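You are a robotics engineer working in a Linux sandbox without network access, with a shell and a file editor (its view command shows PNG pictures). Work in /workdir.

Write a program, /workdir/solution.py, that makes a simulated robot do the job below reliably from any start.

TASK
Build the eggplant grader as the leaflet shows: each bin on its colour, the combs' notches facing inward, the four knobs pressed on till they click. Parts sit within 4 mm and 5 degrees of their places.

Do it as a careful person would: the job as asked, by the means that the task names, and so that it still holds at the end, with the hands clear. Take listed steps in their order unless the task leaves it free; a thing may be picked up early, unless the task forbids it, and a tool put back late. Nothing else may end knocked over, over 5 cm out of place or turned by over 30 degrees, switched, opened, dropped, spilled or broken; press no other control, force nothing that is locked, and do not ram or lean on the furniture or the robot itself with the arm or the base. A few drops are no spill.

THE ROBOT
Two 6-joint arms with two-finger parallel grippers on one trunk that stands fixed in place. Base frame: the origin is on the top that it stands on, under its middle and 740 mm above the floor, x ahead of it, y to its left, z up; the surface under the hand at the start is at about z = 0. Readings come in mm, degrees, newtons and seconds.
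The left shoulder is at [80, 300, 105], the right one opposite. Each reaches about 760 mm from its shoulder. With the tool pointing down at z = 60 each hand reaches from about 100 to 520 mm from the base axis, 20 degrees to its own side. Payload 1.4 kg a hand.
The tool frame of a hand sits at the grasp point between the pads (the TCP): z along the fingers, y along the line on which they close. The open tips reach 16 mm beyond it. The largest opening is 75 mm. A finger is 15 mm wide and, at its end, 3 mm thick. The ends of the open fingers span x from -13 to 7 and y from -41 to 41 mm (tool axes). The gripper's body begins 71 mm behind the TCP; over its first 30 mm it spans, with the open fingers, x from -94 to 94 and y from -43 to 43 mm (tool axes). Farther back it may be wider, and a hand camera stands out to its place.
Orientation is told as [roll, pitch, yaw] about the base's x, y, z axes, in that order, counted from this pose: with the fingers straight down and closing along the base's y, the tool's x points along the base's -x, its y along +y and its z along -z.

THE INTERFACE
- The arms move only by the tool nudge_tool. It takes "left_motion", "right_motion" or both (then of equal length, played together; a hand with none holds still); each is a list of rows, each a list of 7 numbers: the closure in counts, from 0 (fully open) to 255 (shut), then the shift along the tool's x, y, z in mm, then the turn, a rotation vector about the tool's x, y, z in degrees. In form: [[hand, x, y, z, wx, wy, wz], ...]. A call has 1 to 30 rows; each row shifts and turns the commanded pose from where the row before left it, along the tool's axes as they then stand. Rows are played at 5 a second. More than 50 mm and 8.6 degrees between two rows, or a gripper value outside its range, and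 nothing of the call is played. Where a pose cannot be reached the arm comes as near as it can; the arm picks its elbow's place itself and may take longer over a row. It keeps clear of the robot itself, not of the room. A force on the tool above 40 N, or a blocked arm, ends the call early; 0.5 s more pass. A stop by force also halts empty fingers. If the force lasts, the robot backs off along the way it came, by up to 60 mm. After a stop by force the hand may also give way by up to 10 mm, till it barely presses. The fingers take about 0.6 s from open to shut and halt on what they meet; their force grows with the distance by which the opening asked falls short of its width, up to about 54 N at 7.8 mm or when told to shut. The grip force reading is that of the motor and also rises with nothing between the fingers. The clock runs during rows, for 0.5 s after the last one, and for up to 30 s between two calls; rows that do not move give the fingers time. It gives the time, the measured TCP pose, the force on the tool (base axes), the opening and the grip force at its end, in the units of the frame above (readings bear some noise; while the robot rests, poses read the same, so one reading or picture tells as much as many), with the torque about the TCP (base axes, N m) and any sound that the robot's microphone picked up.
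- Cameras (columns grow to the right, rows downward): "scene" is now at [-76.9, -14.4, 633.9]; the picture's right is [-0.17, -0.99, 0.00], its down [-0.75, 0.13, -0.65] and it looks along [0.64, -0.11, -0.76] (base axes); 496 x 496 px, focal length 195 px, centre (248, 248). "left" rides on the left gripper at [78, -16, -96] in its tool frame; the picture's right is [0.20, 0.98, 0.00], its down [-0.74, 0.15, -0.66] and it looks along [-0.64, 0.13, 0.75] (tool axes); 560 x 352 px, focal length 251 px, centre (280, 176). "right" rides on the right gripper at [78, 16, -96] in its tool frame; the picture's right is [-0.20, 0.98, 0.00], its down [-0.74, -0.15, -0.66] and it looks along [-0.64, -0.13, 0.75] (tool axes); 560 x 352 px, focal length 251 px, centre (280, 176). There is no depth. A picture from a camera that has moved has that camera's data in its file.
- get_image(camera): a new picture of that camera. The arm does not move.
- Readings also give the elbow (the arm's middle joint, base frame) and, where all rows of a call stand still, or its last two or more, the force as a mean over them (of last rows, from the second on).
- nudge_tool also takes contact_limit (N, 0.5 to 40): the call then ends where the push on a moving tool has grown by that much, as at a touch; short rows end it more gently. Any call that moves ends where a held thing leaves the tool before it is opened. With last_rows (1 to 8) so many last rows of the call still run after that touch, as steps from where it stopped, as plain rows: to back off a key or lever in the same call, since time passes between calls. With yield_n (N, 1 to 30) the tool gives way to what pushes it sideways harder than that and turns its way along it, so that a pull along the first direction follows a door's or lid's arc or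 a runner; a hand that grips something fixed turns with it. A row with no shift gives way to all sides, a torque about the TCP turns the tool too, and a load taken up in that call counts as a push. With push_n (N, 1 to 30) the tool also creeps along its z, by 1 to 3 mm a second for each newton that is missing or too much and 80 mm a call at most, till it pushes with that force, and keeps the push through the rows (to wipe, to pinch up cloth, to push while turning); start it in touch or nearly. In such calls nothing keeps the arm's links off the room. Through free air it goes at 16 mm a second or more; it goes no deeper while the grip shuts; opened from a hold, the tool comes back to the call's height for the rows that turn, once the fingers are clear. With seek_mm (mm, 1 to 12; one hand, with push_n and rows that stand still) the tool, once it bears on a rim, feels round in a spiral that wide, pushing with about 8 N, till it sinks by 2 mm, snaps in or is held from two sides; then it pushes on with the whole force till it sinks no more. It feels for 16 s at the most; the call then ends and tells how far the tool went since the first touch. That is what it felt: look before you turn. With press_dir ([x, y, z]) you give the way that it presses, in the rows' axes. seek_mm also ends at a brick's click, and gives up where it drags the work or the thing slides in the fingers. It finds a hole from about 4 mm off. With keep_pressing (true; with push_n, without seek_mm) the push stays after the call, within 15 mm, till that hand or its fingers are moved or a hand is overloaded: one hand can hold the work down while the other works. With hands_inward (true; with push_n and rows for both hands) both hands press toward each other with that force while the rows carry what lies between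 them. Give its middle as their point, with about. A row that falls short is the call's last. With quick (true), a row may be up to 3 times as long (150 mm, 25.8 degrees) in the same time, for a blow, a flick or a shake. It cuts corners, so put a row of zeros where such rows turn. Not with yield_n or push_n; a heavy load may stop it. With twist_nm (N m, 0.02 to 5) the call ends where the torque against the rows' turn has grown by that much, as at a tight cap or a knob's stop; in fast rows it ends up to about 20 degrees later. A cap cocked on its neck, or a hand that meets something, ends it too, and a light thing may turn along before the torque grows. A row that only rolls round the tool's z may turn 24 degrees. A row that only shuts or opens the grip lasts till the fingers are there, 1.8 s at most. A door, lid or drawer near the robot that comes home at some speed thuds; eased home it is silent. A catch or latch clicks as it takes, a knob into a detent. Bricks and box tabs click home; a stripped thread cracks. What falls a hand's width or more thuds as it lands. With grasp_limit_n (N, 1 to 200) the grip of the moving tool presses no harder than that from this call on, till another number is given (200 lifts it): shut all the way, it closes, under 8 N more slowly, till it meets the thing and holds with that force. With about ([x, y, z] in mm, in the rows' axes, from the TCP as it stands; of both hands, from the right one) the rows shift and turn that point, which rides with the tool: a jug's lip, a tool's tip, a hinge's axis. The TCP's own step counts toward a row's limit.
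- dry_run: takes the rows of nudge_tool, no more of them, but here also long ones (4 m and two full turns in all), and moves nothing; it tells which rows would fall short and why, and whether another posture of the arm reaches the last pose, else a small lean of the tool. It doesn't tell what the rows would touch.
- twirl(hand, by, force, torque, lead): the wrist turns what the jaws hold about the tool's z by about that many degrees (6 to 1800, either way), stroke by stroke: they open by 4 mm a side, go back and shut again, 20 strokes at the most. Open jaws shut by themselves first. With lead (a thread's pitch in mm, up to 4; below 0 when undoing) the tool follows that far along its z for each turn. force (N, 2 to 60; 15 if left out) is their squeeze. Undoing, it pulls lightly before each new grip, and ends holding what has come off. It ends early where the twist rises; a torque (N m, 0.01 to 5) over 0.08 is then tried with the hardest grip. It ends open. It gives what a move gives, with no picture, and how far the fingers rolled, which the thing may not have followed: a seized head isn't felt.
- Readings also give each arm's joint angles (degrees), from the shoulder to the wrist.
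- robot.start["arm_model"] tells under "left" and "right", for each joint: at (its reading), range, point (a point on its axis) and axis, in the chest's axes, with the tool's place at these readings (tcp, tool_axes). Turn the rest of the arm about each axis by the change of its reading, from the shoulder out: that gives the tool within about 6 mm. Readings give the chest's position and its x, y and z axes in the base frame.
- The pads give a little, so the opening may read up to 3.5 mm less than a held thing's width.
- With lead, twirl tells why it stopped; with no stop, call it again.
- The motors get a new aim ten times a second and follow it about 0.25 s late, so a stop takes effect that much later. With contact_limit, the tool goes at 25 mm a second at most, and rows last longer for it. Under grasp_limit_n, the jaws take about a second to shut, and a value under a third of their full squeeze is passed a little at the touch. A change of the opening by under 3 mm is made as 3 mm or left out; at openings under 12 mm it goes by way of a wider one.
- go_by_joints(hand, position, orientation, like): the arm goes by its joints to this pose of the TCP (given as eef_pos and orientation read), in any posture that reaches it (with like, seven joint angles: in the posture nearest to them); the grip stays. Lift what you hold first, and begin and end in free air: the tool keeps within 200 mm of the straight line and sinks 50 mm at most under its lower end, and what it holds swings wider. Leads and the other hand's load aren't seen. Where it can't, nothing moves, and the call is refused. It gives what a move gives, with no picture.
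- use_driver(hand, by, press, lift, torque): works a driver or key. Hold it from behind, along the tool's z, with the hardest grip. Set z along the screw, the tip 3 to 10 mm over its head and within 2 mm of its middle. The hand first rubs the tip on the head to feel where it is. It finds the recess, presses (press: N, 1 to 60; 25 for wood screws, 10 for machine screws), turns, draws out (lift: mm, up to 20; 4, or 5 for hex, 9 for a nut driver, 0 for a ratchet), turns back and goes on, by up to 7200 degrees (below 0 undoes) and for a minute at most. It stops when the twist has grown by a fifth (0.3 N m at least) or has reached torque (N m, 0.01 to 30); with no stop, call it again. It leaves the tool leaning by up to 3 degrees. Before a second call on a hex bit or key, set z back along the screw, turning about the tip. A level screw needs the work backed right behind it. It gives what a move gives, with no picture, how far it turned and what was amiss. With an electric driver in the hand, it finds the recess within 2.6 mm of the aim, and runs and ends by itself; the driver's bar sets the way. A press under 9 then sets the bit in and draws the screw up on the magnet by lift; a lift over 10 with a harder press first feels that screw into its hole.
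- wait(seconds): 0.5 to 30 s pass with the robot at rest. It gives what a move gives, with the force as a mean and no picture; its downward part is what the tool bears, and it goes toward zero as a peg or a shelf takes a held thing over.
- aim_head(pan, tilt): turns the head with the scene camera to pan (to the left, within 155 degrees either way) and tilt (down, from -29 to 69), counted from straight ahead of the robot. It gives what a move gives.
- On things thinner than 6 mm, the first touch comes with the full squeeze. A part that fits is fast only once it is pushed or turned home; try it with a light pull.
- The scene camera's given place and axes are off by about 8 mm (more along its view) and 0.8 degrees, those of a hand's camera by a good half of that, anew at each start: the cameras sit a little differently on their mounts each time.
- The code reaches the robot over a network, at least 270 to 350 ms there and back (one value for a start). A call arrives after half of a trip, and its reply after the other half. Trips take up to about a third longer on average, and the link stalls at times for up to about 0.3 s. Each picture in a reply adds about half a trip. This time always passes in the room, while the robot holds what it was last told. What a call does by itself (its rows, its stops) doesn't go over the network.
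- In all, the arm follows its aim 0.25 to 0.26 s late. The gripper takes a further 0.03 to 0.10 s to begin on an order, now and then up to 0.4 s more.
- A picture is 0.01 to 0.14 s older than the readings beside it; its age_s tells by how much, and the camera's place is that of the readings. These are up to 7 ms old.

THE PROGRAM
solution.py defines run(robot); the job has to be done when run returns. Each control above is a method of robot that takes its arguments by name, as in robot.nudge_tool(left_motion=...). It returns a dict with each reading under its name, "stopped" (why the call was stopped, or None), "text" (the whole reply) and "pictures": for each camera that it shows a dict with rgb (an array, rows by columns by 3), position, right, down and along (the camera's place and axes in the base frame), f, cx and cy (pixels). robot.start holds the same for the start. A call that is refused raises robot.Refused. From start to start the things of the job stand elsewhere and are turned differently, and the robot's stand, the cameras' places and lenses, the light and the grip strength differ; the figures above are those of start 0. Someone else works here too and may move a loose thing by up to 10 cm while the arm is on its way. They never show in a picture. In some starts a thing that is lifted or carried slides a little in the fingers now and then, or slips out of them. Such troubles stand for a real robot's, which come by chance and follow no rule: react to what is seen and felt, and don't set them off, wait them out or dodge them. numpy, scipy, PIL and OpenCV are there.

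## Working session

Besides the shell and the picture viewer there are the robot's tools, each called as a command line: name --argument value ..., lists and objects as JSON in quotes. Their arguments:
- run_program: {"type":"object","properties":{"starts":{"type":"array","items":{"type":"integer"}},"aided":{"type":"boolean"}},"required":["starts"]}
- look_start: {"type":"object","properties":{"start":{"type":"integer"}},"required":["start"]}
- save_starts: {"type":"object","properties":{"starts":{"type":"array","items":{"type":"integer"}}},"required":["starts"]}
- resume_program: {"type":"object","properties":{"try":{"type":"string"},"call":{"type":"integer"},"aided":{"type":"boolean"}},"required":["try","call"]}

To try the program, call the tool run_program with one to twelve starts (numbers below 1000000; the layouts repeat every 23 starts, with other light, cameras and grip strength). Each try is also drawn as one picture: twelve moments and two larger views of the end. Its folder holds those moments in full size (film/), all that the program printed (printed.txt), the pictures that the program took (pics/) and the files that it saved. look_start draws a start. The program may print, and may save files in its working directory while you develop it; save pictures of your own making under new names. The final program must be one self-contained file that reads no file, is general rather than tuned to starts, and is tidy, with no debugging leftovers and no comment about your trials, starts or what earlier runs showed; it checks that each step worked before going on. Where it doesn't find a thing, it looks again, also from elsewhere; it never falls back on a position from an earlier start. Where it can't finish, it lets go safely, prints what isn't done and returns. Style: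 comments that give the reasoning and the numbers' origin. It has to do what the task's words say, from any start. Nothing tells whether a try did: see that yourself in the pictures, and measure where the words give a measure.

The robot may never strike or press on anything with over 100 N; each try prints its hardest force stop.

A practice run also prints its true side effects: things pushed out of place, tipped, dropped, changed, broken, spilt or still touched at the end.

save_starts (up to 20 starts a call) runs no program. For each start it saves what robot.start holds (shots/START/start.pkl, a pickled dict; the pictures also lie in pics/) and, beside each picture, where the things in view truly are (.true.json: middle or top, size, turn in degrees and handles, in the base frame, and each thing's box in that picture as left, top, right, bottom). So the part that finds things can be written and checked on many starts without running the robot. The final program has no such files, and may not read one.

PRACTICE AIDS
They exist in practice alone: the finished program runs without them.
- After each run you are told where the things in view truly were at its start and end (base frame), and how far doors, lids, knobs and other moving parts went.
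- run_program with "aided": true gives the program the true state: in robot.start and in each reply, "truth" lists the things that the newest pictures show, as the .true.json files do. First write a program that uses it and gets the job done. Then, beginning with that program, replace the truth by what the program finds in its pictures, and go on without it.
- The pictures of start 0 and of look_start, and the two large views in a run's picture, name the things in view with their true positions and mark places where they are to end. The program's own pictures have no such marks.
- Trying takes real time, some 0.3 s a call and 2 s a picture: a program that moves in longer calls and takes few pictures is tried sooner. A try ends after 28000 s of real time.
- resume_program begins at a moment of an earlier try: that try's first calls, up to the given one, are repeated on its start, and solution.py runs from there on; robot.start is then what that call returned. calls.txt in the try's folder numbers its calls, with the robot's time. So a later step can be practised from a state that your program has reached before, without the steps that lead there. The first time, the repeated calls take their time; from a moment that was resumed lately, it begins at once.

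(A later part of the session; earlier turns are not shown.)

View /workdir/v/a.png

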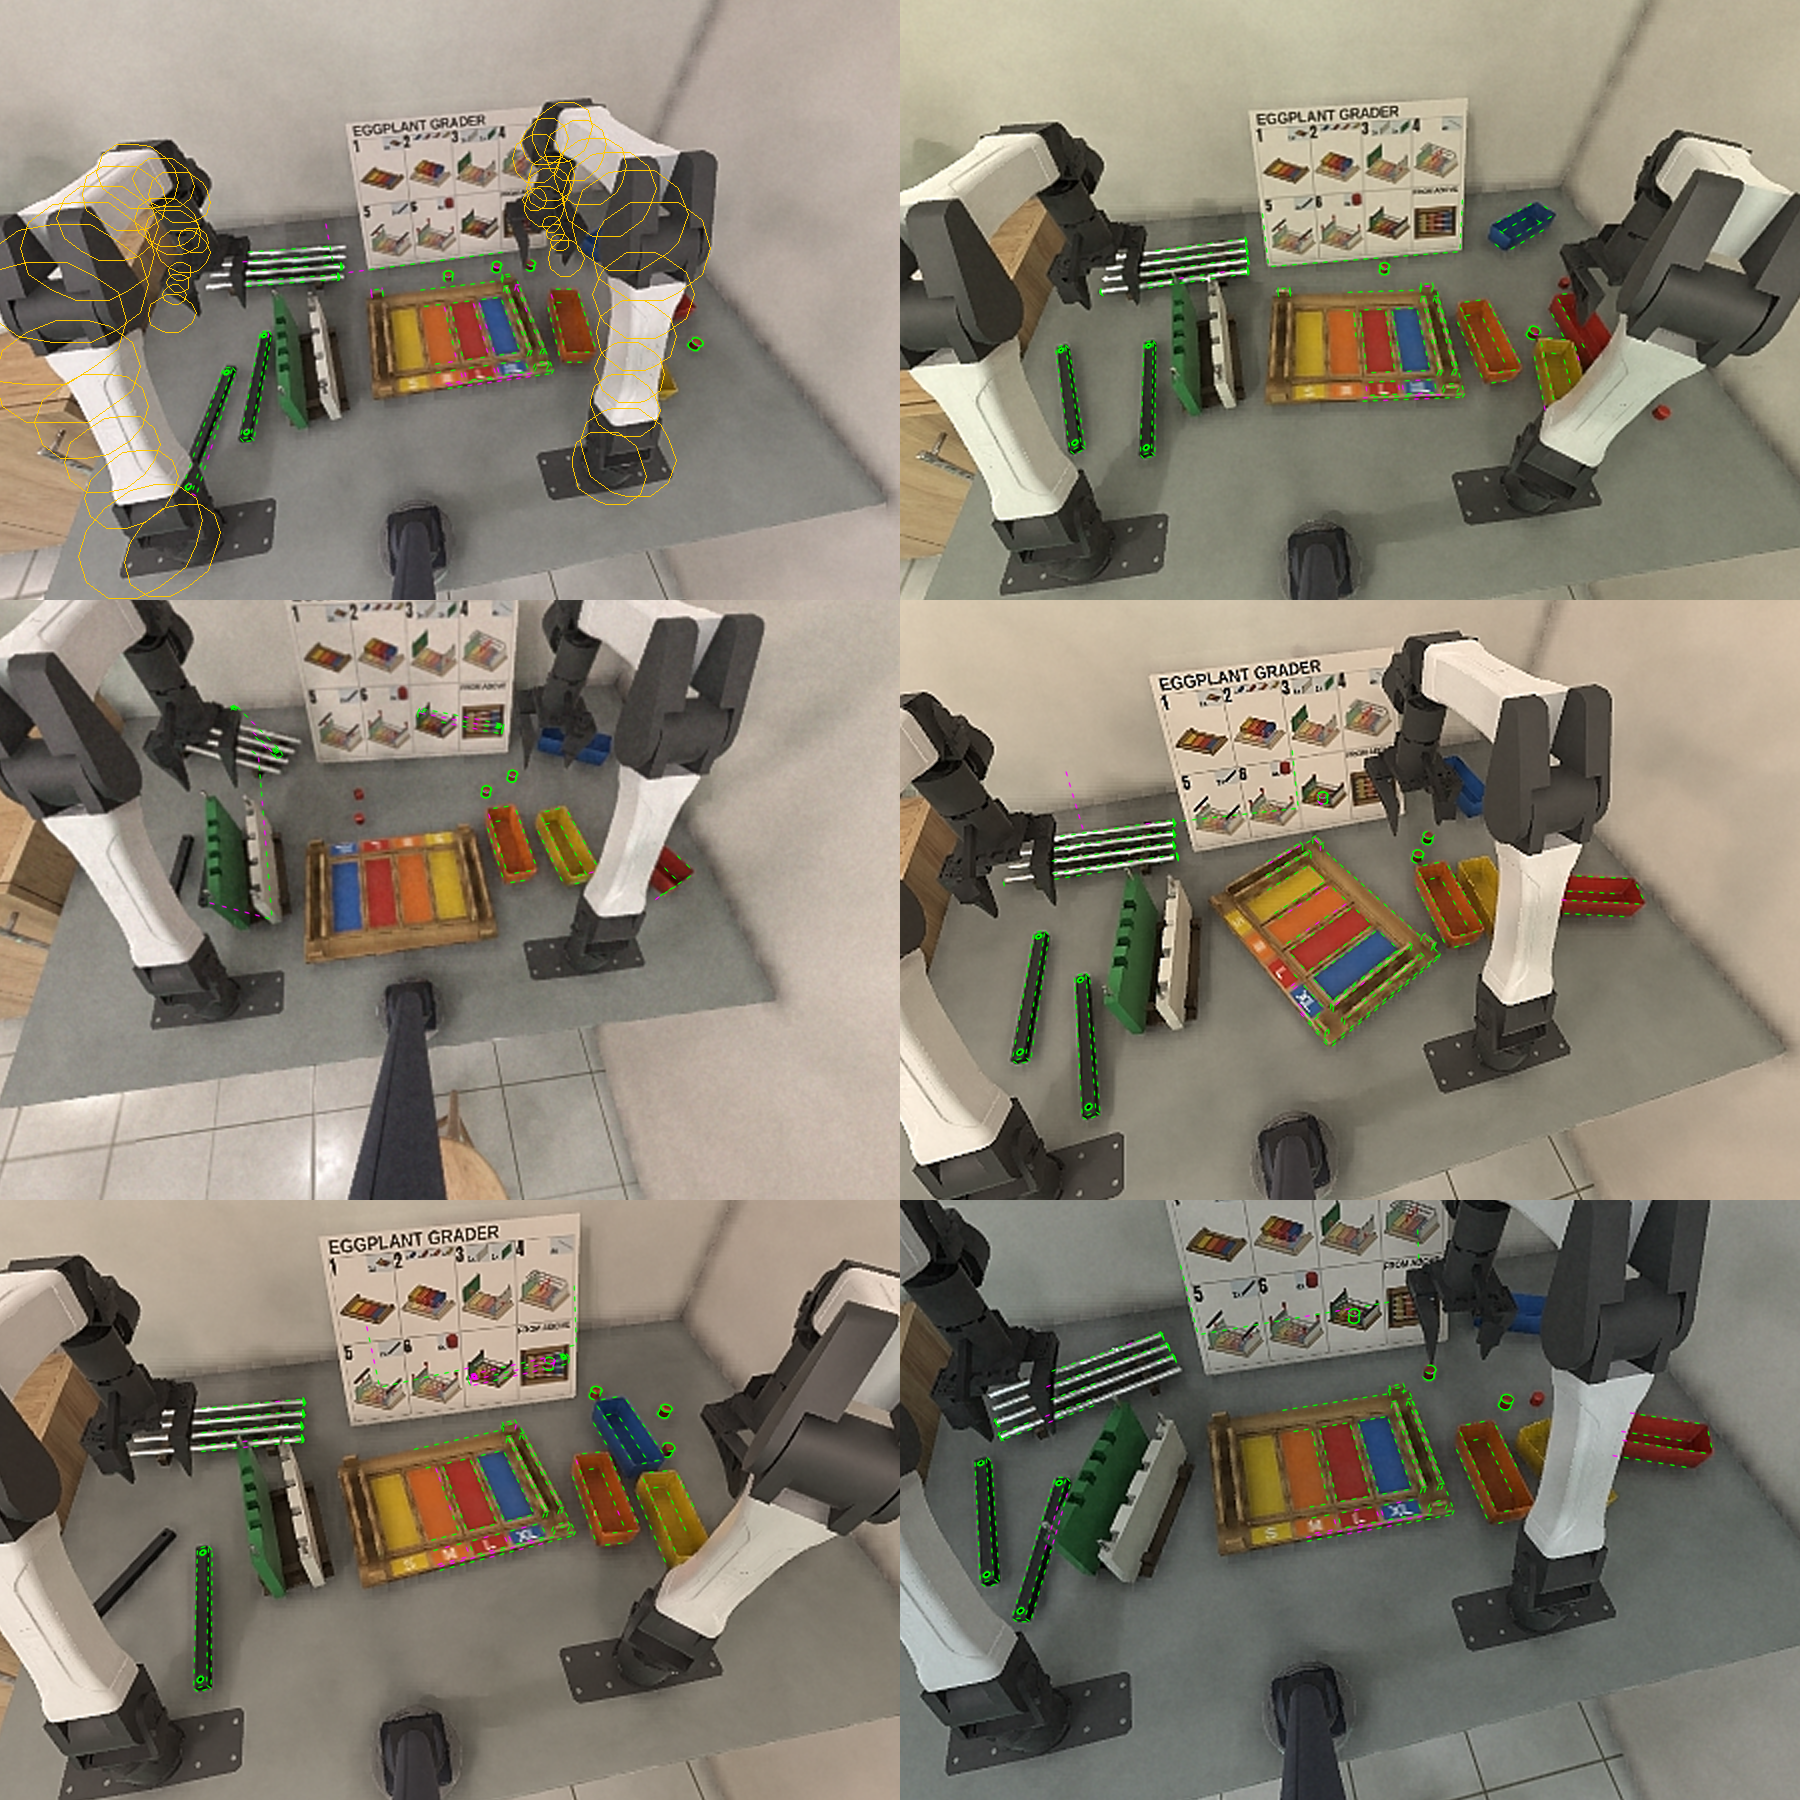

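```bash
cd /workdir && ls -la . dev && wc -l dev/p*.py
```

```text
.:
total 68
drwxr-xr-x  9 agent agent  4096 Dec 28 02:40 .
drwxr-xr-x 22 root  root   4096 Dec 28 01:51 ..
drwxr-xr-x  2 agent agent  4096 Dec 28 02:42 dev
-rw-r--r--  1 agent agent   798 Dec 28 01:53 mont.py
drwxr-xr-x  2 agent agent  4096 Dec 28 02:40 old
drwxr-xr-x  2 agent agent  4096 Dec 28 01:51 pics
drwxr-xr-x  8 agent agent  4096 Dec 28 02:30 runs
drwxr-xr-x 25 agent agent  4096 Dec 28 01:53 shots
-rw-r--r--  1 agent agent   662 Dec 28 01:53 showtruth.py
-rw-r--r--  1 agent agent   943 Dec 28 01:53 showtruth2.py
-rw-r--r--  1 agent agent 11818 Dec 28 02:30 solution.py
drwxr-xr-x  3 agent agent  4096 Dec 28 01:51 start0
drwxr-xr-x  2 agent agent  4096 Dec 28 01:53 v

dev:
total 251524
drwxr-xr-x 2 agent agent      4096 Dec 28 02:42 .
drwxr-xr-x 9 agent agent      4096 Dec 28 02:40 ..
-rw-r--r-- 1 agent agent 257367813 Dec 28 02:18 A3.pkl
-rw-r--r-- 1 agent agent      1192 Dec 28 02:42 draw.py
-rw-r--r-- 1 agent agent       584 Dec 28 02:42 load.py
-rw-r--r-- 1 agent agent      6701 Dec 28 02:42 p10_kin.py
-rw-r--r-- 1 agent agent      7200 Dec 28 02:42 p20_shapes.py
-rw-r--r-- 1 agent agent     10309 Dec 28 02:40 p25_parts.py
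-rw-r--r-- 1 agent agent     15870 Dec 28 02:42 p30_vision.py
-rw-r--r-- 1 agent agent      5713 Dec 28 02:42 p40_belief.py
-rw-r--r-- 1 agent agent      8974 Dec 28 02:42 p50_arm.py
-rw-r--r-- 1 agent agent      9307 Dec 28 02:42 p60_world.py
-rw-r--r-- 1 agent agent      3345 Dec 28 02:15 t_base.py
-rw-r--r-- 1 agent agent      1165 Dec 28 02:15 t_base2.py
-rw-r--r-- 1 agent agent      1354 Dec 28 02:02 t_col.py
-rw-r--r-- 1 agent agent       368 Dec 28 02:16 t_err.py
-rw-r--r-- 1 agent agent      1322 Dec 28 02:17 t_err2.py
-rw-r--r-- 1 agent agent      1370 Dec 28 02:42 t_find.py
-rw-r--r-- 1 agent agent      1353 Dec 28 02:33 t_fine.py
-rw-r--r-- 1 agent agent      2567 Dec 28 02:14 t_finger.py
-rw-r--r-- 1 agent agent       976 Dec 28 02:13 t_grip.py
-rw-r--r-- 1 agent agent      1015 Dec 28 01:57 t_kin0.py
-rw-r--r-- 1 agent agent       939 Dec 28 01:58 t_kin1.py
-rw-r--r-- 1 agent agent      1021 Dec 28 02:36 t_leaf.py
-rw-r--r-- 1 agent agent      4531 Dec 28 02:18 t_parts.py
-rw-r--r-- 1 agent agent      1872 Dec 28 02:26 t_parts2.py
-rw-r--r-- 1 agent agent      2171 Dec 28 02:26 t_parts3.py
-rw-r--r-- 1 agent agent       312 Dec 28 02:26 t_parts4.py
-rw-r--r-- 1 agent agent      1163 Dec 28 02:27 t_parts5.py
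-rw-r--r-- 1 agent agent       953 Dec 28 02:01 t_rect.py
-rw-r--r-- 1 agent agent       409 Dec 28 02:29 t_room.py
-rw-r--r-- 1 agent agent       376 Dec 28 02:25 t_show.py
-rw-r--r-- 1 agent agent      3270 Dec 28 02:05 x_arm.py
-rw-r--r-- 1 agent agent      1353 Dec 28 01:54 x_base.py
-rw-r--r-- 1 agent agent      2040 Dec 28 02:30 x_fine.py
  192 dev/p10_kin.py
  165 dev/p20_shapes.py
  227 dev/p25_parts.py
  300 dev/p30_vision.py
  153 dev/p40_belief.py
  197 dev/p50_arm.py
  196 dev/p60_world.py
 1430 total
```

```bash
cd /workdir && cat dev/p10_kin.py dev/p20_shapes.py
```

```text
from functools import lru_cache

import numpy as np
import cv2
from scipy.linalg import block_diag
from scipy.ndimage import gaussian_filter1d
from scipy.sparse.csgraph import dijkstra
from scipy.spatial import ConvexHull
from scipy.spatial.transform import Rotation

# ---------------------------------------------------------------------------
# Poses (4 x 4 matrices, mm) and the arms' kinematics
# ---------------------------------------------------------------------------

DOWN = np.diag([-1.0, 1.0, -1.0])      # the tool's axes at orientation [0, 0, 0]
UP = np.array([0.0, 0.0, 1.0])
HANDS = ("left", "right")


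def rot(axis, degrees):
    """Rotation matrix about "x", "y", "z" or a unit vector."""
    if isinstance(axis, str):
        axis = np.eye(3)["xyz".index(axis)]
    return turn(np.asarray(axis, float) * degrees)


def pose(p=(0, 0, 0), R=None):
    T = np.eye(4)
    T[:3, 3] = p
    if R is not None:
        T[:3, :3] = R
    return T


def flat(x, y, yaw, z=0.0):
    """Pose of a thing that stands level."""
    return pose((x, y, z), rot("z", yaw))


def inv(T):
    return pose(-T[:3, :3].T @ T[:3, 3], T[:3, :3].T)


def apply(T, points):
    return np.asarray(points, float) @ T[:3, :3].T + T[:3, 3]


def shifted(T, d):
    """T moved by d along the axes of the frame that T is given in."""
    return pose(T[:3, 3] + d, T[:3, :3])


def rotvec(R):
    """Rotation vector in degrees."""
    if np.trace(R) < 2.9:
        return np.degrees(Rotation.from_matrix(R).as_rotvec())
    v = np.array([R[2, 1] - R[1, 2], R[0, 2] - R[2, 0], R[1, 0] - R[0, 1]]) / 2      # far quicker
    return np.degrees(v * (1 + v @ v / 6 + 0.075 * (v @ v) ** 2))


def turn(v):
    """Rotation matrix of a rotation vector in degrees."""
    return cv2.Rodrigues(np.radians(np.array(v, float)))[0]


def twist(v):
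    """Pose from a shift (mm) and a rotation vector (degrees)."""
    return pose(v[:3], turn(v[3:6]))


def untwist(T):
    return np.r_[T[:3, 3], rotvec(T[:3, :3])]


def gap(A, B):
    """Distance (mm) and angle (degrees) between two poses."""
    return np.linalg.norm(A[:3, 3] - B[:3, 3]), np.linalg.norm(rotvec(A[:3, :3].T @ B[:3, :3]))


def blend(A, B, s):
    """The pose a share s of the straight way from A to B."""
    R = A[:3, :3] @ turn(s * rotvec(A[:3, :3].T @ B[:3, :3]))
    return pose(A[:3, 3] + s * (B[:3, 3] - A[:3, 3]), R)


def yaw_of(T):
    return np.degrees(np.arctan2(T[1, 0], T[0, 0]))


def wrap(a, period=360.0):
    return (a + period / 2) % period - period / 2


def unit(v):
    return v / np.maximum(np.linalg.norm(v, axis=-1, keepdims=True), 1e-12)


def tool_pose(p, yaw=0.0, lean=0.0, roll=0.0):
    """Tool at p whose fingers lean forward by lean, forward being the direction yaw."""
    return pose(p, rot("z", yaw) @ rot("y", -lean) @ rot("x", roll) @ DOWN)


# Link lengths and ranges from robot.start["arm_model"].  Joint angles are kept as the right arm
# reads them; the left arm reads joints 1, 5 and 6 mirrored.
ARM_AXIS = {"left": np.array([60.0, 300.0, 0.0]), "right": np.array([60.0, -300.0, 0.0])}
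SHOULDER = (20.0, 105.0)               # out from the arm's upright axis, and height
UPPER_ARM = 264.0
FOREARM = np.hypot(245.0, 60.0)
FOREARM_KINK = np.degrees(np.arctan2(60.0, 245.0))
WRIST_DROP = 74.0                      # joint 4 to where joints 5 and 6 cross
WRIST_TO_TCP = np.array([44.0, 0.0, 166.3])
Q_LOW = np.array([-140.0, -88.0, 2.0, -88.0, 2.0, -118.0])
Q_HIGH = np.array([140.0, 118.0, 175.0, 88.0, 178.0, 118.0])


def read_joints(reading, hand):
    q = np.array(reading[hand + "_joint angles"], float)[[0, 1, 3, 4, 5, 6]]
    if hand == "left":
        q = q * [-1, 1, 1, 1, -1, -1] + [0, 0, 0, 0, 180, 0]
    return q


def _turns(axis, degrees):
    """Rotation matrices about a coordinate axis (0, 1, 2) for an array of angles."""
    a = np.radians(np.asarray(degrees, float))
    R = np.zeros(a.shape + (3, 3))
    i, j = (axis + 1) % 3, (axis + 2) % 3
    R[..., axis, axis] = 1
    R[..., i, i] = R[..., j, j] = np.cos(a)
    R[..., j, i] = np.sin(a)
    R[..., i, j] = -np.sin(a)
    return R


def chain(hand, q):
    """Tool pose, a point on each joint's axis and each axis, for joint angles (..., 6)."""
    q = np.asarray(q, float)
    R1 = _turns(2, q[..., 0])
    R2 = R1 @ _turns(1, q[..., 1])
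    R3 = R2 @ _turns(1, q[..., 2] - 90)
    R4 = R3 @ _turns(1, q[..., 3] - 90)
    R5 = R4 @ _turns(0, 90 - q[..., 4])
    R6 = R5 @ _turns(2, -q[..., 5]) @ DOWN
    foot = ARM_AXIS[hand] + 0 * R1[..., 0]
    shoulder = foot + R1 @ np.array([SHOULDER[0], 0, SHOULDER[1]])
    elbow = shoulder + R2[..., 2] * UPPER_ARM
    wrist = elbow + R3 @ np.array([245.0, 0, 60.0])
    cross = wrist - R4[..., 2] * WRIST_DROP
    T = np.zeros(q.shape[:-1] + (4, 4))
    T[..., :3, :3] = R6
    T[..., :3, 3] = cross + R6 @ WRIST_TO_TCP
    T[..., 3, 3] = 1
    points = np.stack([foot, shoulder, elbow, wrist, cross, cross], -2)
    axes = np.stack([R1[..., 2], R1[..., 1], R1[..., 1], R1[..., 1], -R4[..., 0], -R5[..., 2]], -2)
    return T, points, axes


def fk(hand, q):
    return chain(hand, q)[0]


def ik(hand, T):
    """Joint angles (elbow up) for tool poses (..., 4, 4); NaN where the arm is too short."""
    R = T[..., :3, :3]
    cross = T[..., :3, 3] - R @ WRIST_TO_TCP - ARM_AXIS[hand]
    q1 = np.degrees(np.arctan2(cross[..., 1], cross[..., 0]))
    M = _turns(2, -q1) @ R @ DOWN      # = Ry(pitch) Rx(90 - q5) Rz(-q6)
    q5 = 90 + np.degrees(np.arcsin(np.clip(M[..., 1, 2], -1, 1)))
    pitch = np.arctan2(M[..., 0, 2], M[..., 2, 2])
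    q6 = -np.degrees(np.arctan2(M[..., 1, 0], M[..., 1, 1]))
    out = np.hypot(cross[..., 0], cross[..., 1]) + WRIST_DROP * np.sin(pitch) - SHOULDER[0]
    up = cross[..., 2] + WRIST_DROP * np.cos(pitch) - SHOULDER[1]
    span = np.hypot(out, up)
    with np.errstate(invalid="ignore"):
        bend = np.arccos((span ** 2 - UPPER_ARM ** 2 - FOREARM ** 2) / (2 * UPPER_ARM * FOREARM))
    q2 = np.degrees(np.arctan2(out, up)
                    - np.arctan2(FOREARM * np.sin(bend), UPPER_ARM + FOREARM * np.cos(bend)))
    q3 = np.degrees(bend) + FOREARM_KINK
    q4 = 180 + np.degrees(pitch) - q2 - q3
    return np.stack([q1, q2, q3, q4, q5, q6], -1)


def joint_room(q):
    """Degrees left to the nearest joint stop, or to a stretched elbow; -99 if out of reach."""
    low = np.maximum(Q_LOW, [-140, -50, FOREARM_KINK + 14, -88, 20, -118])
    high = np.minimum(Q_HIGH, [140, 100, 165, 88, 160, 118])
    return np.nan_to_num(np.minimum(q - low, high - q).min(-1), nan=-99.0)


def read_pose(reading, hand):
    R = Rotation.from_euler("xyz", reading[hand + "_orientation"], degrees=True).as_matrix()
    return pose(reading[hand + "_eef_pos"], R @ DOWN)


# ---------------------------------------------------------------------------
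# Shapes: convex solids that hide and collide, and edges to find in pictures
# ---------------------------------------------------------------------------

MAX_PLANES = 12
PAINTS = ("table", "wood", "yellow", "orange", "red", "blue", "green", "white", "black",
          "steel", "brown", "robot")
PAINT = {name: i for i, name in enumerate(PAINTS)}


def hull_planes(corners):
    """Outward planes (n, d; n.x + d <= 0 inside) of a convex solid."""
    planes = ConvexHull(corners).equations
    same = np.abs(planes[:, None] - planes[None]).max(-1) < 1e-5
    return planes[~np.tril(same, -1).any(1)]


def box_corners(x, y, z):
    return np.array([(a, b, c) for a in x for b in y for c in z], float)


def ring(centre, radius, count=10):
    """Points of a level circle."""
    a = np.arange(count) * 2 * np.pi / count
    return np.asarray(centre, float) + radius * np.c_[np.cos(a), np.sin(a), 0 * a]


BALL_CORNERS = np.concatenate([ring((0, 0, np.sin(a)), np.cos(a)) for a in np.radians([-70, -35, 0, 35, 70])])


def dotted(points, spacing):
    """Points along a polyline, no farther apart than spacing."""
    points = np.asarray(points, float)
    pieces = [np.linspace(a, b, int(np.linalg.norm(b - a) / spacing) + 1, endpoint=False)
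              for a, b in zip(points, points[1:])]
    return np.concatenate(pieces + [points[-1:]])


class Shape:
    """A rigid part in its own axes."""

    def __init__(self):
        self.corners = []
        self.planes = np.zeros((0, MAX_PLANES, 4))
        self.paints = []
        self.low, self.high = np.full(3, np.inf), np.full(3, -np.inf)
        self.edges = []          # (from, to)
        self.rounds = []         # cylinders, whose outline depends on the view: (from, to, radius)
        self.marks = []          # what to search for: (paint, heights, point on it, point beside it)

    def solid(self, corners, paint):
        corners = np.asarray(corners, float)
        planes = hull_planes(corners)
        self.corners.append(corners)
        self.planes = np.concatenate([self.planes, planes[None, np.arange(MAX_PLANES) % len(planes)]])
        self.paints.append(PAINT[paint])
        self.low, self.high = np.minimum(self.low, corners.min(0)), np.maximum(self.high, corners.max(0))

    def line(self, points, closed=False):
        points = np.asarray(points, float)
        for i in range(len(points) - (not closed)):
            self.edges.append((points[i], points[(i + 1) % len(points)]))

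    def rectangle(self, x, y, z):
        self.line([(x[0], y[0], z), (x[1], y[0], z), (x[1], y[1], z), (x[0], y[1], z)], closed=True)

    def uprights(self, x, y, z):
        for a in x:
            for b in y:
                self.line([(a, b, z[0]), (a, b, z[1])])

    def box(self, x, y, z, paint):
        self.solid(box_corners(x, y, z), paint)

    def block(self, x, y, z, paint):
        """A box with its upper and upright edges."""
        self.box(x, y, z, paint)
        self.rectangle(x, y, z[1])
        self.uprights(x, y, z)

    def post(self, x, y, z, radius, paint):
        """Upright cylinder."""
        self.solid(np.r_[ring((x, y, z[0]), radius), ring((x, y, z[1]), radius)], paint)
        self.rounds.append((np.array([x, y, z[0]], float), np.array([x, y, z[1]], float), radius))

    def mark(self, x, y, heights, paint, margin, count):
        """Mark a rectangle that is long in y by pairs of points, margin inside and outside its sides."""
        inset = min(margin, (x[1] - x[0]) / 2)
        for side in (0, 1):
            out = 2 * side - 1
            for b in np.linspace(y[0], y[1], 2 * count + 1)[1::2]:
                self.marks.append((paint, heights, (x[side] - out * inset, b), (x[side] + out * margin, b)))
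            for a in np.linspace(x[0] + inset, x[1] - inset, count // 2 + 2)[1:-1]:
                self.marks.append((paint, heights, (a, y[side] - out * margin), (a, y[side] + out * margin)))

    def hull(self):
        return box_corners(*zip(self.low, self.high))

    def outline(self, eye):
        """All edges as seen from eye (in the shape's axes), as an array (n, 2, 3)."""
        edges = list(self.edges)
        for a, b, radius in self.rounds:
            axis = unit(b - a)
            to_eye = eye - a - axis * np.dot(eye - a, axis)
            c = min(radius / max(np.linalg.norm(to_eye), 1e-6), 1.0)
            to_eye = unit(to_eye)
            for side in (-1, 1):
                off = radius * (c * to_eye + side * np.sqrt(1 - c * c) * np.cross(axis, to_eye))
                edges.append((a + off, b + off))
        return np.array(edges).reshape(-1, 2, 3)

    def distance(self, points, enough):
        """How far points are from the shape at least; beyond enough, just from its bounding box."""
        far = np.linalg.norm(np.maximum(np.maximum(self.low - points, points - self.high), 0), axis=-1)
        near = far < enough
        if near.any():
            planes = self.planes.reshape(-1, 4).astype(np.float32)
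            heights = points[near].astype(np.float32) @ planes[:, :3].T + planes[:, 3]
            exact = heights.reshape(len(heights), -1, MAX_PLANES).max(2).min(1)
            far[near] = np.where(far[near] > 0, np.maximum(far[near], exact), exact)
        return far


def cast(bodies, rays):
    """First hit of rays from the origin on bodies [(shape, pose)].

    Gives the ray parameter, the paint, the face's normal and the body's number (-1: none).
    """
    depth = np.full(len(rays), np.inf)
    paint = np.zeros(len(rays), int)
    normal = np.zeros((len(rays), 3))
    owner = np.full(len(rays), -1)
    directions = unit(rays)

    def aimed_at(corners, among):
        towards = unit(corners.mean(0))
        cone = (unit(corners) @ towards).min()
        return among[directions[among] @ towards >= cone] if cone > 0 else among

    for number, (shape, T) in enumerate(bodies):
        around = aimed_at(apply(T, shape.hull()), np.arange(len(rays)))
        for corners, planes, colour in zip(shape.corners, shape.planes, shape.paints) if len(around) else ():
            near = aimed_at(apply(T, corners), around)
            if not len(near):
                continue
            n = planes[:, :3] @ T[:3, :3].T
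            slope = n @ rays[near].T
            t = (n @ T[:3, 3] - planes[:, 3])[:, None] / np.where(np.abs(slope) < 1e-9, 1e-9, slope)
            entries = np.where(slope < 0, t, -np.inf)
            enter = entries.max(0)
            hit = (enter < np.where(slope >= 0, t, np.inf).min(0)) & (enter > 0) & (enter < depth[near])
            rows = near[hit]
            depth[rows], paint[rows], owner[rows] = enter[hit], colour, number
            normal[rows] = n[entries[:, hit].argmax(0)]
    return depth, paint, normal, owner


def behind_balls(points, balls):
    """Which points are hidden from the origin by balls (rows of x, y, z, radius)."""
    reach = np.linalg.norm(points, axis=1, keepdims=True)
    along = np.clip(points / reach @ balls[:, :3].T, 0, reach)
    apart = (balls[:, :3] ** 2).sum(1) - 2 * along * (points / reach @ balls[:, :3].T) + along ** 2
    return (apart < balls[:, 3] ** 2).any(1)
```

```bash
cd /workdir && cat dev/p25_parts.py
```

```text
# ---------------------------------------------------------------------------
# The robot's body and the parts.  Sizes in mm, measured in close pictures.
# ---------------------------------------------------------------------------

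FULL_OPENING = 75.0
TIP = 16.0                   # the fingers end this far beyond the TCP


@lru_cache(maxsize=200)
def gripper_shape(opening):
    """Two fins, straight on the camera's side (+x), and the body."""
    shape = Shape()
    for side in (-1, 1):
        def at(x, out, z):
            return np.array([x, side * (opening / 2 + out), z])

        tip_in, tip_out, tip_back = at(6.1, -0.3, 14.5), at(6.1, 2.6, 14.5), at(-5.4, -0.3, 14.5)
        knee_in, knee_out, knee_back = at(6.2, 1.25, -12.2), at(6.2, 7.3, -12.2), at(-32.2, 1.25, -12.2)
        root_in, root_out, root_back = at(6.4, 3.45, -50), at(6.4, 22.8, -50), at(-94, 3.45, -50)
        shape.solid([tip_in, tip_out, tip_back, knee_in, knee_out, knee_back], "robot")
        shape.solid([knee_in, knee_out, knee_back, root_in, root_out, root_back, at(-94, 3, -42)], "robot")
        shape.box((-94, 7), (root_in[1], root_out[1] + side), (-75, -50), "robot")
        shape.line([root_in, knee_in, tip_in, tip_out, knee_out, 0.1 * knee_out + 0.9 * root_out])
        shape.line([tip_in, tip_back, knee_back])
    shape.box((-94, 12), (-45, 45), (-100, -60), "robot")
    return shape


@lru_cache(maxsize=200)
def hand_balls(hand, opening):
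    """Balls (x, y, z, radius; tool axes) that cover the hand.  Points on the fingers come last."""
    side = 1 if hand == "right" else -1
    balls = [(88, 16 * side, -108, 27), (55, 12 * side, -112, 14), (30, 9 * side, -112, 14),
             (5, 6 * side, -112, 14), (-44, 0, -112, 36), (-44, 0, -148, 36), (-84, 0, -102, 22)]
    balls += [(x, y, -75, 26) for x in (-76, -44, -12) for y in (-24, 24)]
    balls += [(x, k * (opening / 2 + out), -60, 15) for x, out in ((-5, 12), (-40, 8), (-80, 2)) for k in (-1, 1)]
    # The fin's edges as (x, outward from the pad, z): closely dotted where it goes between parts
    lower = [(7, 7.5, -12), (6.5, 2.8, TIP), (-6, 2, TIP), (-32, 3, -12), (-15, 6, -12)]
    inner = [(7, 1, -12), (6.5, 0, TIP), (-6, 0, TIP), (-32, 1, -12)]
    upper = [(7, 12, -22), (7, 23, -50), (-40, 13, -42), (-94, 6, -40), (-60, 4, -28), (-40, 3, -18)]
    fin = np.r_[dotted(lower, 5), dotted(inner, 6), dotted(upper, 14)]
    for k in (-1, 1):
        balls += [(x, k * (opening / 2 + out), z, 0) for x, out, z in fin]
    return np.array(balls, float)


def link_balls(points, axes):
    """Balls (..., n, 4) that cover an arm's links, from the foot outward, given its chain."""
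    foot, shoulder, elbow, wrist, cross = np.moveaxis(points, -2, 0)[:5]
    motor = -axes[..., 4, :]           # the motor of joint 5 stands out along its axis
    balls = [(foot + 35 * UP, 52), (foot + 105 * UP, 58)]
    balls += [(shoulder + s * (elbow - shoulder), r) for s, r in ((0.2, 42), (0.4, 40), (0.6, 44), (0.8, 52), (1, 58))]
    balls += [(elbow + s * (wrist - elbow), r) for s, r in ((0.2, 62), (0.4, 55), (0.6, 46), (0.8, 42), (1, 44))]
    balls += [(cross, 38), (cross + 68 * motor, 42), ((cross + wrist) / 2 + 50 * motor, 38)]
    return np.stack([np.concatenate([p, np.full_like(p[..., :1], r)], -1) for p, r in balls], -2)


def stand_shape():
    """The head's pole and the plates that the arms stand on."""
    shape = Shape()
    shape.box((-50, 50), (-50, 50), (0, 45), "robot")
    shape.box((-25, 25), (-25, 25), (45, 520), "robot")
    for x, y, _ in ARM_AXIS.values():
        shape.box((x - 40, x + 40), (y - 104, y + 104), (0, 10), "robot")
    return shape


# The base's own axes: x from the yellow end to the blue end, y away from the labels.
# Every part has about 1.5 mm of play in its place.
BOARD = 12.0                 # top of the board
RAIL_TOP = 32.0
CELLS = {"yellow": -91.05, "orange": -30.35, "red": 30.35, "blue": 91.05}
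SLOT = 139.2                 # x of each comb's middle


def base_shape():
    shape = Shape()
    shape.block((-163, 163), (-114, 114), (0, BOARD), "wood")
    shape.rectangle((-163, 163), (-114, 114), 0)
    shape.mark((-163, 163), (-114, 114), (6,), "wood", 7, 4)
    for colour, x in CELLS.items():
        for half, y in ((24.1, (-68.3, 68.3)), (27.1, (-110.1, -86.1))):
            shape.box((x - half, x + half), y, (BOARD, BOARD + 0.2), colour)
            shape.rectangle((x - half, x + half), y, BOARD + 0.2)
        shape.mark((x - 24, x + 24), (-110, 68), (BOARD,), colour, 9, 2)
    for x in (-60.7, 0, 60.7):
        shape.box((x - 0.9, x + 0.9), (-77, 77), (BOARD, BOARD + 5), "wood")
    for side in (-1, 1):
        shape.box((-120.5, 120.5), (side * 77, side * 81.5), (BOARD, BOARD + 5), "wood")
        x = side * SLOT
        for k in (-1, 1):
            shape.block((x + k * 9.5, x + k * 15.2), (-80, 80), (BOARD, RAIL_TOP), "wood")
            shape.block((x - 11.4, x + 11.4), (k * 105.5, k * 112), (BOARD, RAIL_TOP), "wood")
    return shape


BIN_HEIGHT = 40.0
BIN_RIM = (27.8, 75.3)       # half sizes at the rim and at the foot
BIN_FOOT = (25.5, 72.5)


def bin_shape(colour):
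    shape = Shape()
    levels = [(*BIN_RIM, BIN_HEIGHT), (*BIN_FOOT, 0)]
    shape.box((-BIN_FOOT[0], BIN_FOOT[0]), (-BIN_FOOT[1], BIN_FOOT[1]), (0, 2), colour)
    for side in (-1, 1):
        walls = [(inward, end) for inward in (0, 2) for end in (-1, 1)]
        shape.solid([(side * (x - t), k * (y - 2), z) for x, y, z in levels for t, k in walls], colour)
        shape.solid([(k * (x - 2), side * (y - t), z) for x, y, z in levels for t, k in walls], colour)
        for x, y, z in levels:         # the corners are rounded
            shape.line([(side * x, 6 - y, z), (side * x, y - 6, z)])
            shape.line([(6 - x, side * y, z), (x - 6, side * y, z)])
    shape.mark((-27, 27), (-74, 74), (4, 20, 36), colour, 7, 4)
    return shape


# A comb's own axes: y along it, x to the side on which its pockets are open.
COMB_TOP = {"green": 105.2, "white": 80.6}
POCKETS = {"green": (-46.1, -15.4, 15.4, 46.1), "white": (-76.0, -25.2, 25.2, 76.0)}
POCKET_DEPTH = 12.4
POCKET_BACK = -4.75
PIN = 94.4                   # y of the pins, and of the keeper bar's holes
PIN_LENGTH = 23.0


def comb_shape(colour):
    shape = Shape()
    top, floor = COMB_TOP[colour], COMB_TOP[colour] - POCKET_DEPTH
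    shape.box((-8, 8), (-104, 104), (0, floor), colour)
    shape.box((-8, POCKET_BACK), (-104, 104), (floor, top), colour)
    shape.line([(8, -104, top), (-8, -104, top), (-8, 104, top), (8, 104, top)])
    shape.uprights((-8, 8), (-104, 104), (0, top))
    shape.rectangle((-8, 8), (-104, 104), 0)
    cuts = [-104] + [y + k * 6.5 for y in POCKETS[colour] for k in (-1, 1)] + [104]
    for a, b in zip(cuts[::2], cuts[1::2]):
        shape.box((POCKET_BACK, 8), (a, b), (floor, top), colour)
        shape.line([(8, a, top), (8, b, top)])
    for a, b in zip(cuts[1::2], cuts[2::2]):
        shape.line([(8, a, top), (POCKET_BACK, a, top), (POCKET_BACK, b, top), (8, b, top),
                    (8, b, floor), (8, a, floor)], closed=True)
    for y in (-PIN, PIN):
        shape.post(0, y, (top, top + PIN_LENGTH), 2.7, "steel")
    # The white comb's sides can be as grey as the table; only its top stands out.
    shape.mark((-8, 8), (-104, 104), (top - 2,) if colour == "white" else (top - 40, top - 3), colour, 6, 4)
    return shape


HOLDER_FLOOR = 8.0


def holder_shape():
    shape = Shape()
    shape.block((-50, 50), (-90, 90), (0, HOLDER_FLOOR), "brown")
    for side in (-1, 1):
        for x in ((-46, -36.5), (-17.5, 17.5), (36.5, 46)):
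            shape.box(x, (side * 62, side * 76), (HOLDER_FLOOR, 22), "brown")
    shape.mark((-50, 50), (-90, 90), (HOLDER_FLOOR,), "black", 6, 2)
    return shape


ROD_HALF = 143.0             # a rod lies along its own y
ROD_RADIUS = 5.0
RACK_SLOTS = (-46.2, -15.4, 15.4, 46.2)
RACK_HEIGHT = 18.0           # of the rods' axes


def rod_shape():
    shape = Shape()
    ends = [ring((0, 0, y), ROD_RADIUS)[:, [0, 2, 1]] for y in (-ROD_HALF, ROD_HALF)]
    shape.solid(np.concatenate(ends), "steel")
    shape.rounds.append((np.array([0, -ROD_HALF, 0]), np.array([0, ROD_HALF, 0]), ROD_RADIUS))
    for end in ends:
        shape.line(end, closed=True)
    shape.mark((-5, 5), (-ROD_HALF, ROD_HALF), (0,), "steel", 7, 4)
    return shape


def rack_shape():
    shape = Shape()
    shape.box((-12, 12), (-80, 80), (0, 4), "brown")
    cuts = [-60] + [x + k * 6.5 for x in RACK_SLOTS for k in (-1, 1)] + [60]
    for y in ((-94, -80), (80, 94)):
        shape.box((-60, 60), y, (0, RACK_HEIGHT - ROD_RADIUS), "brown")
        for x in zip(cuts[::2], cuts[1::2]):
            shape.box(x, y, (RACK_HEIGHT - ROD_RADIUS, 23), "brown")
    return shape


KEEPER_HEIGHT = 13.8


def keeper_shape():
    shape = Shape()
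    shape.block((-8, 8), (-104, 104), (0, KEEPER_HEIGHT), "black")
    shape.rectangle((-8, 8), (-104, 104), 0)
    for y in (-PIN, PIN):              # a hole looks like a darker disc
        shape.solid(np.r_[ring((0, y, KEEPER_HEIGHT), 3.55), ring((0, y, KEEPER_HEIGHT + 0.1), 3.55)], "robot")
        shape.line(ring((0, y, KEEPER_HEIGHT), 3.55), closed=True)
    shape.mark((-8, 8), (-104, 104), (4, 11), "black", 6, 4)
    return shape


KNOB_RADIUS = 9.35
KNOB_HEIGHT = 18.0
KNOB_SHOULDER = 15.8         # where its chamfer begins


def knob_shape():
    shape = Shape()
    shape.post(0, 0, (0, KNOB_SHOULDER), KNOB_RADIUS, "red")
    shape.solid(np.r_[ring((0, 0, KNOB_SHOULDER), KNOB_RADIUS), ring((0, 0, KNOB_HEIGHT), 7)], "red")
    for z in (0, KNOB_SHOULDER):
        shape.line(ring((0, 0, z), 1.02 * KNOB_RADIUS, 12), closed=True)
    shape.marks = [("red", (5, 13), 3 * p[:2], 16 * p[:2]) for p in ring((0, 0, 0), 1, 8)]
    return shape


def leaflet_shape():
    """A sheet of 420 x 300 on a wedge of 60 degrees; the origin is the middle of its lower edge."""
    shape = Shape()
    shape.solid([(x, y, z) for x, z in ((0, 0), (150, 0), (150, 260)) for y in (-210, 210)], "white")
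    shape.line([(60, -210, 104), (0, -210, 0), (0, 210, 0), (60, 210, 104)])
    shape.marks = [("white", (0,), (12, y), (-12, y)) for y in np.linspace(-190, 190, 8)]
    shape.marks += [("white", (z,), (z * 0.58, k * 196), (z * 0.58, k * 224)) for z in (10, 25, 40) for k in (-1, 1)]
    return shape
```

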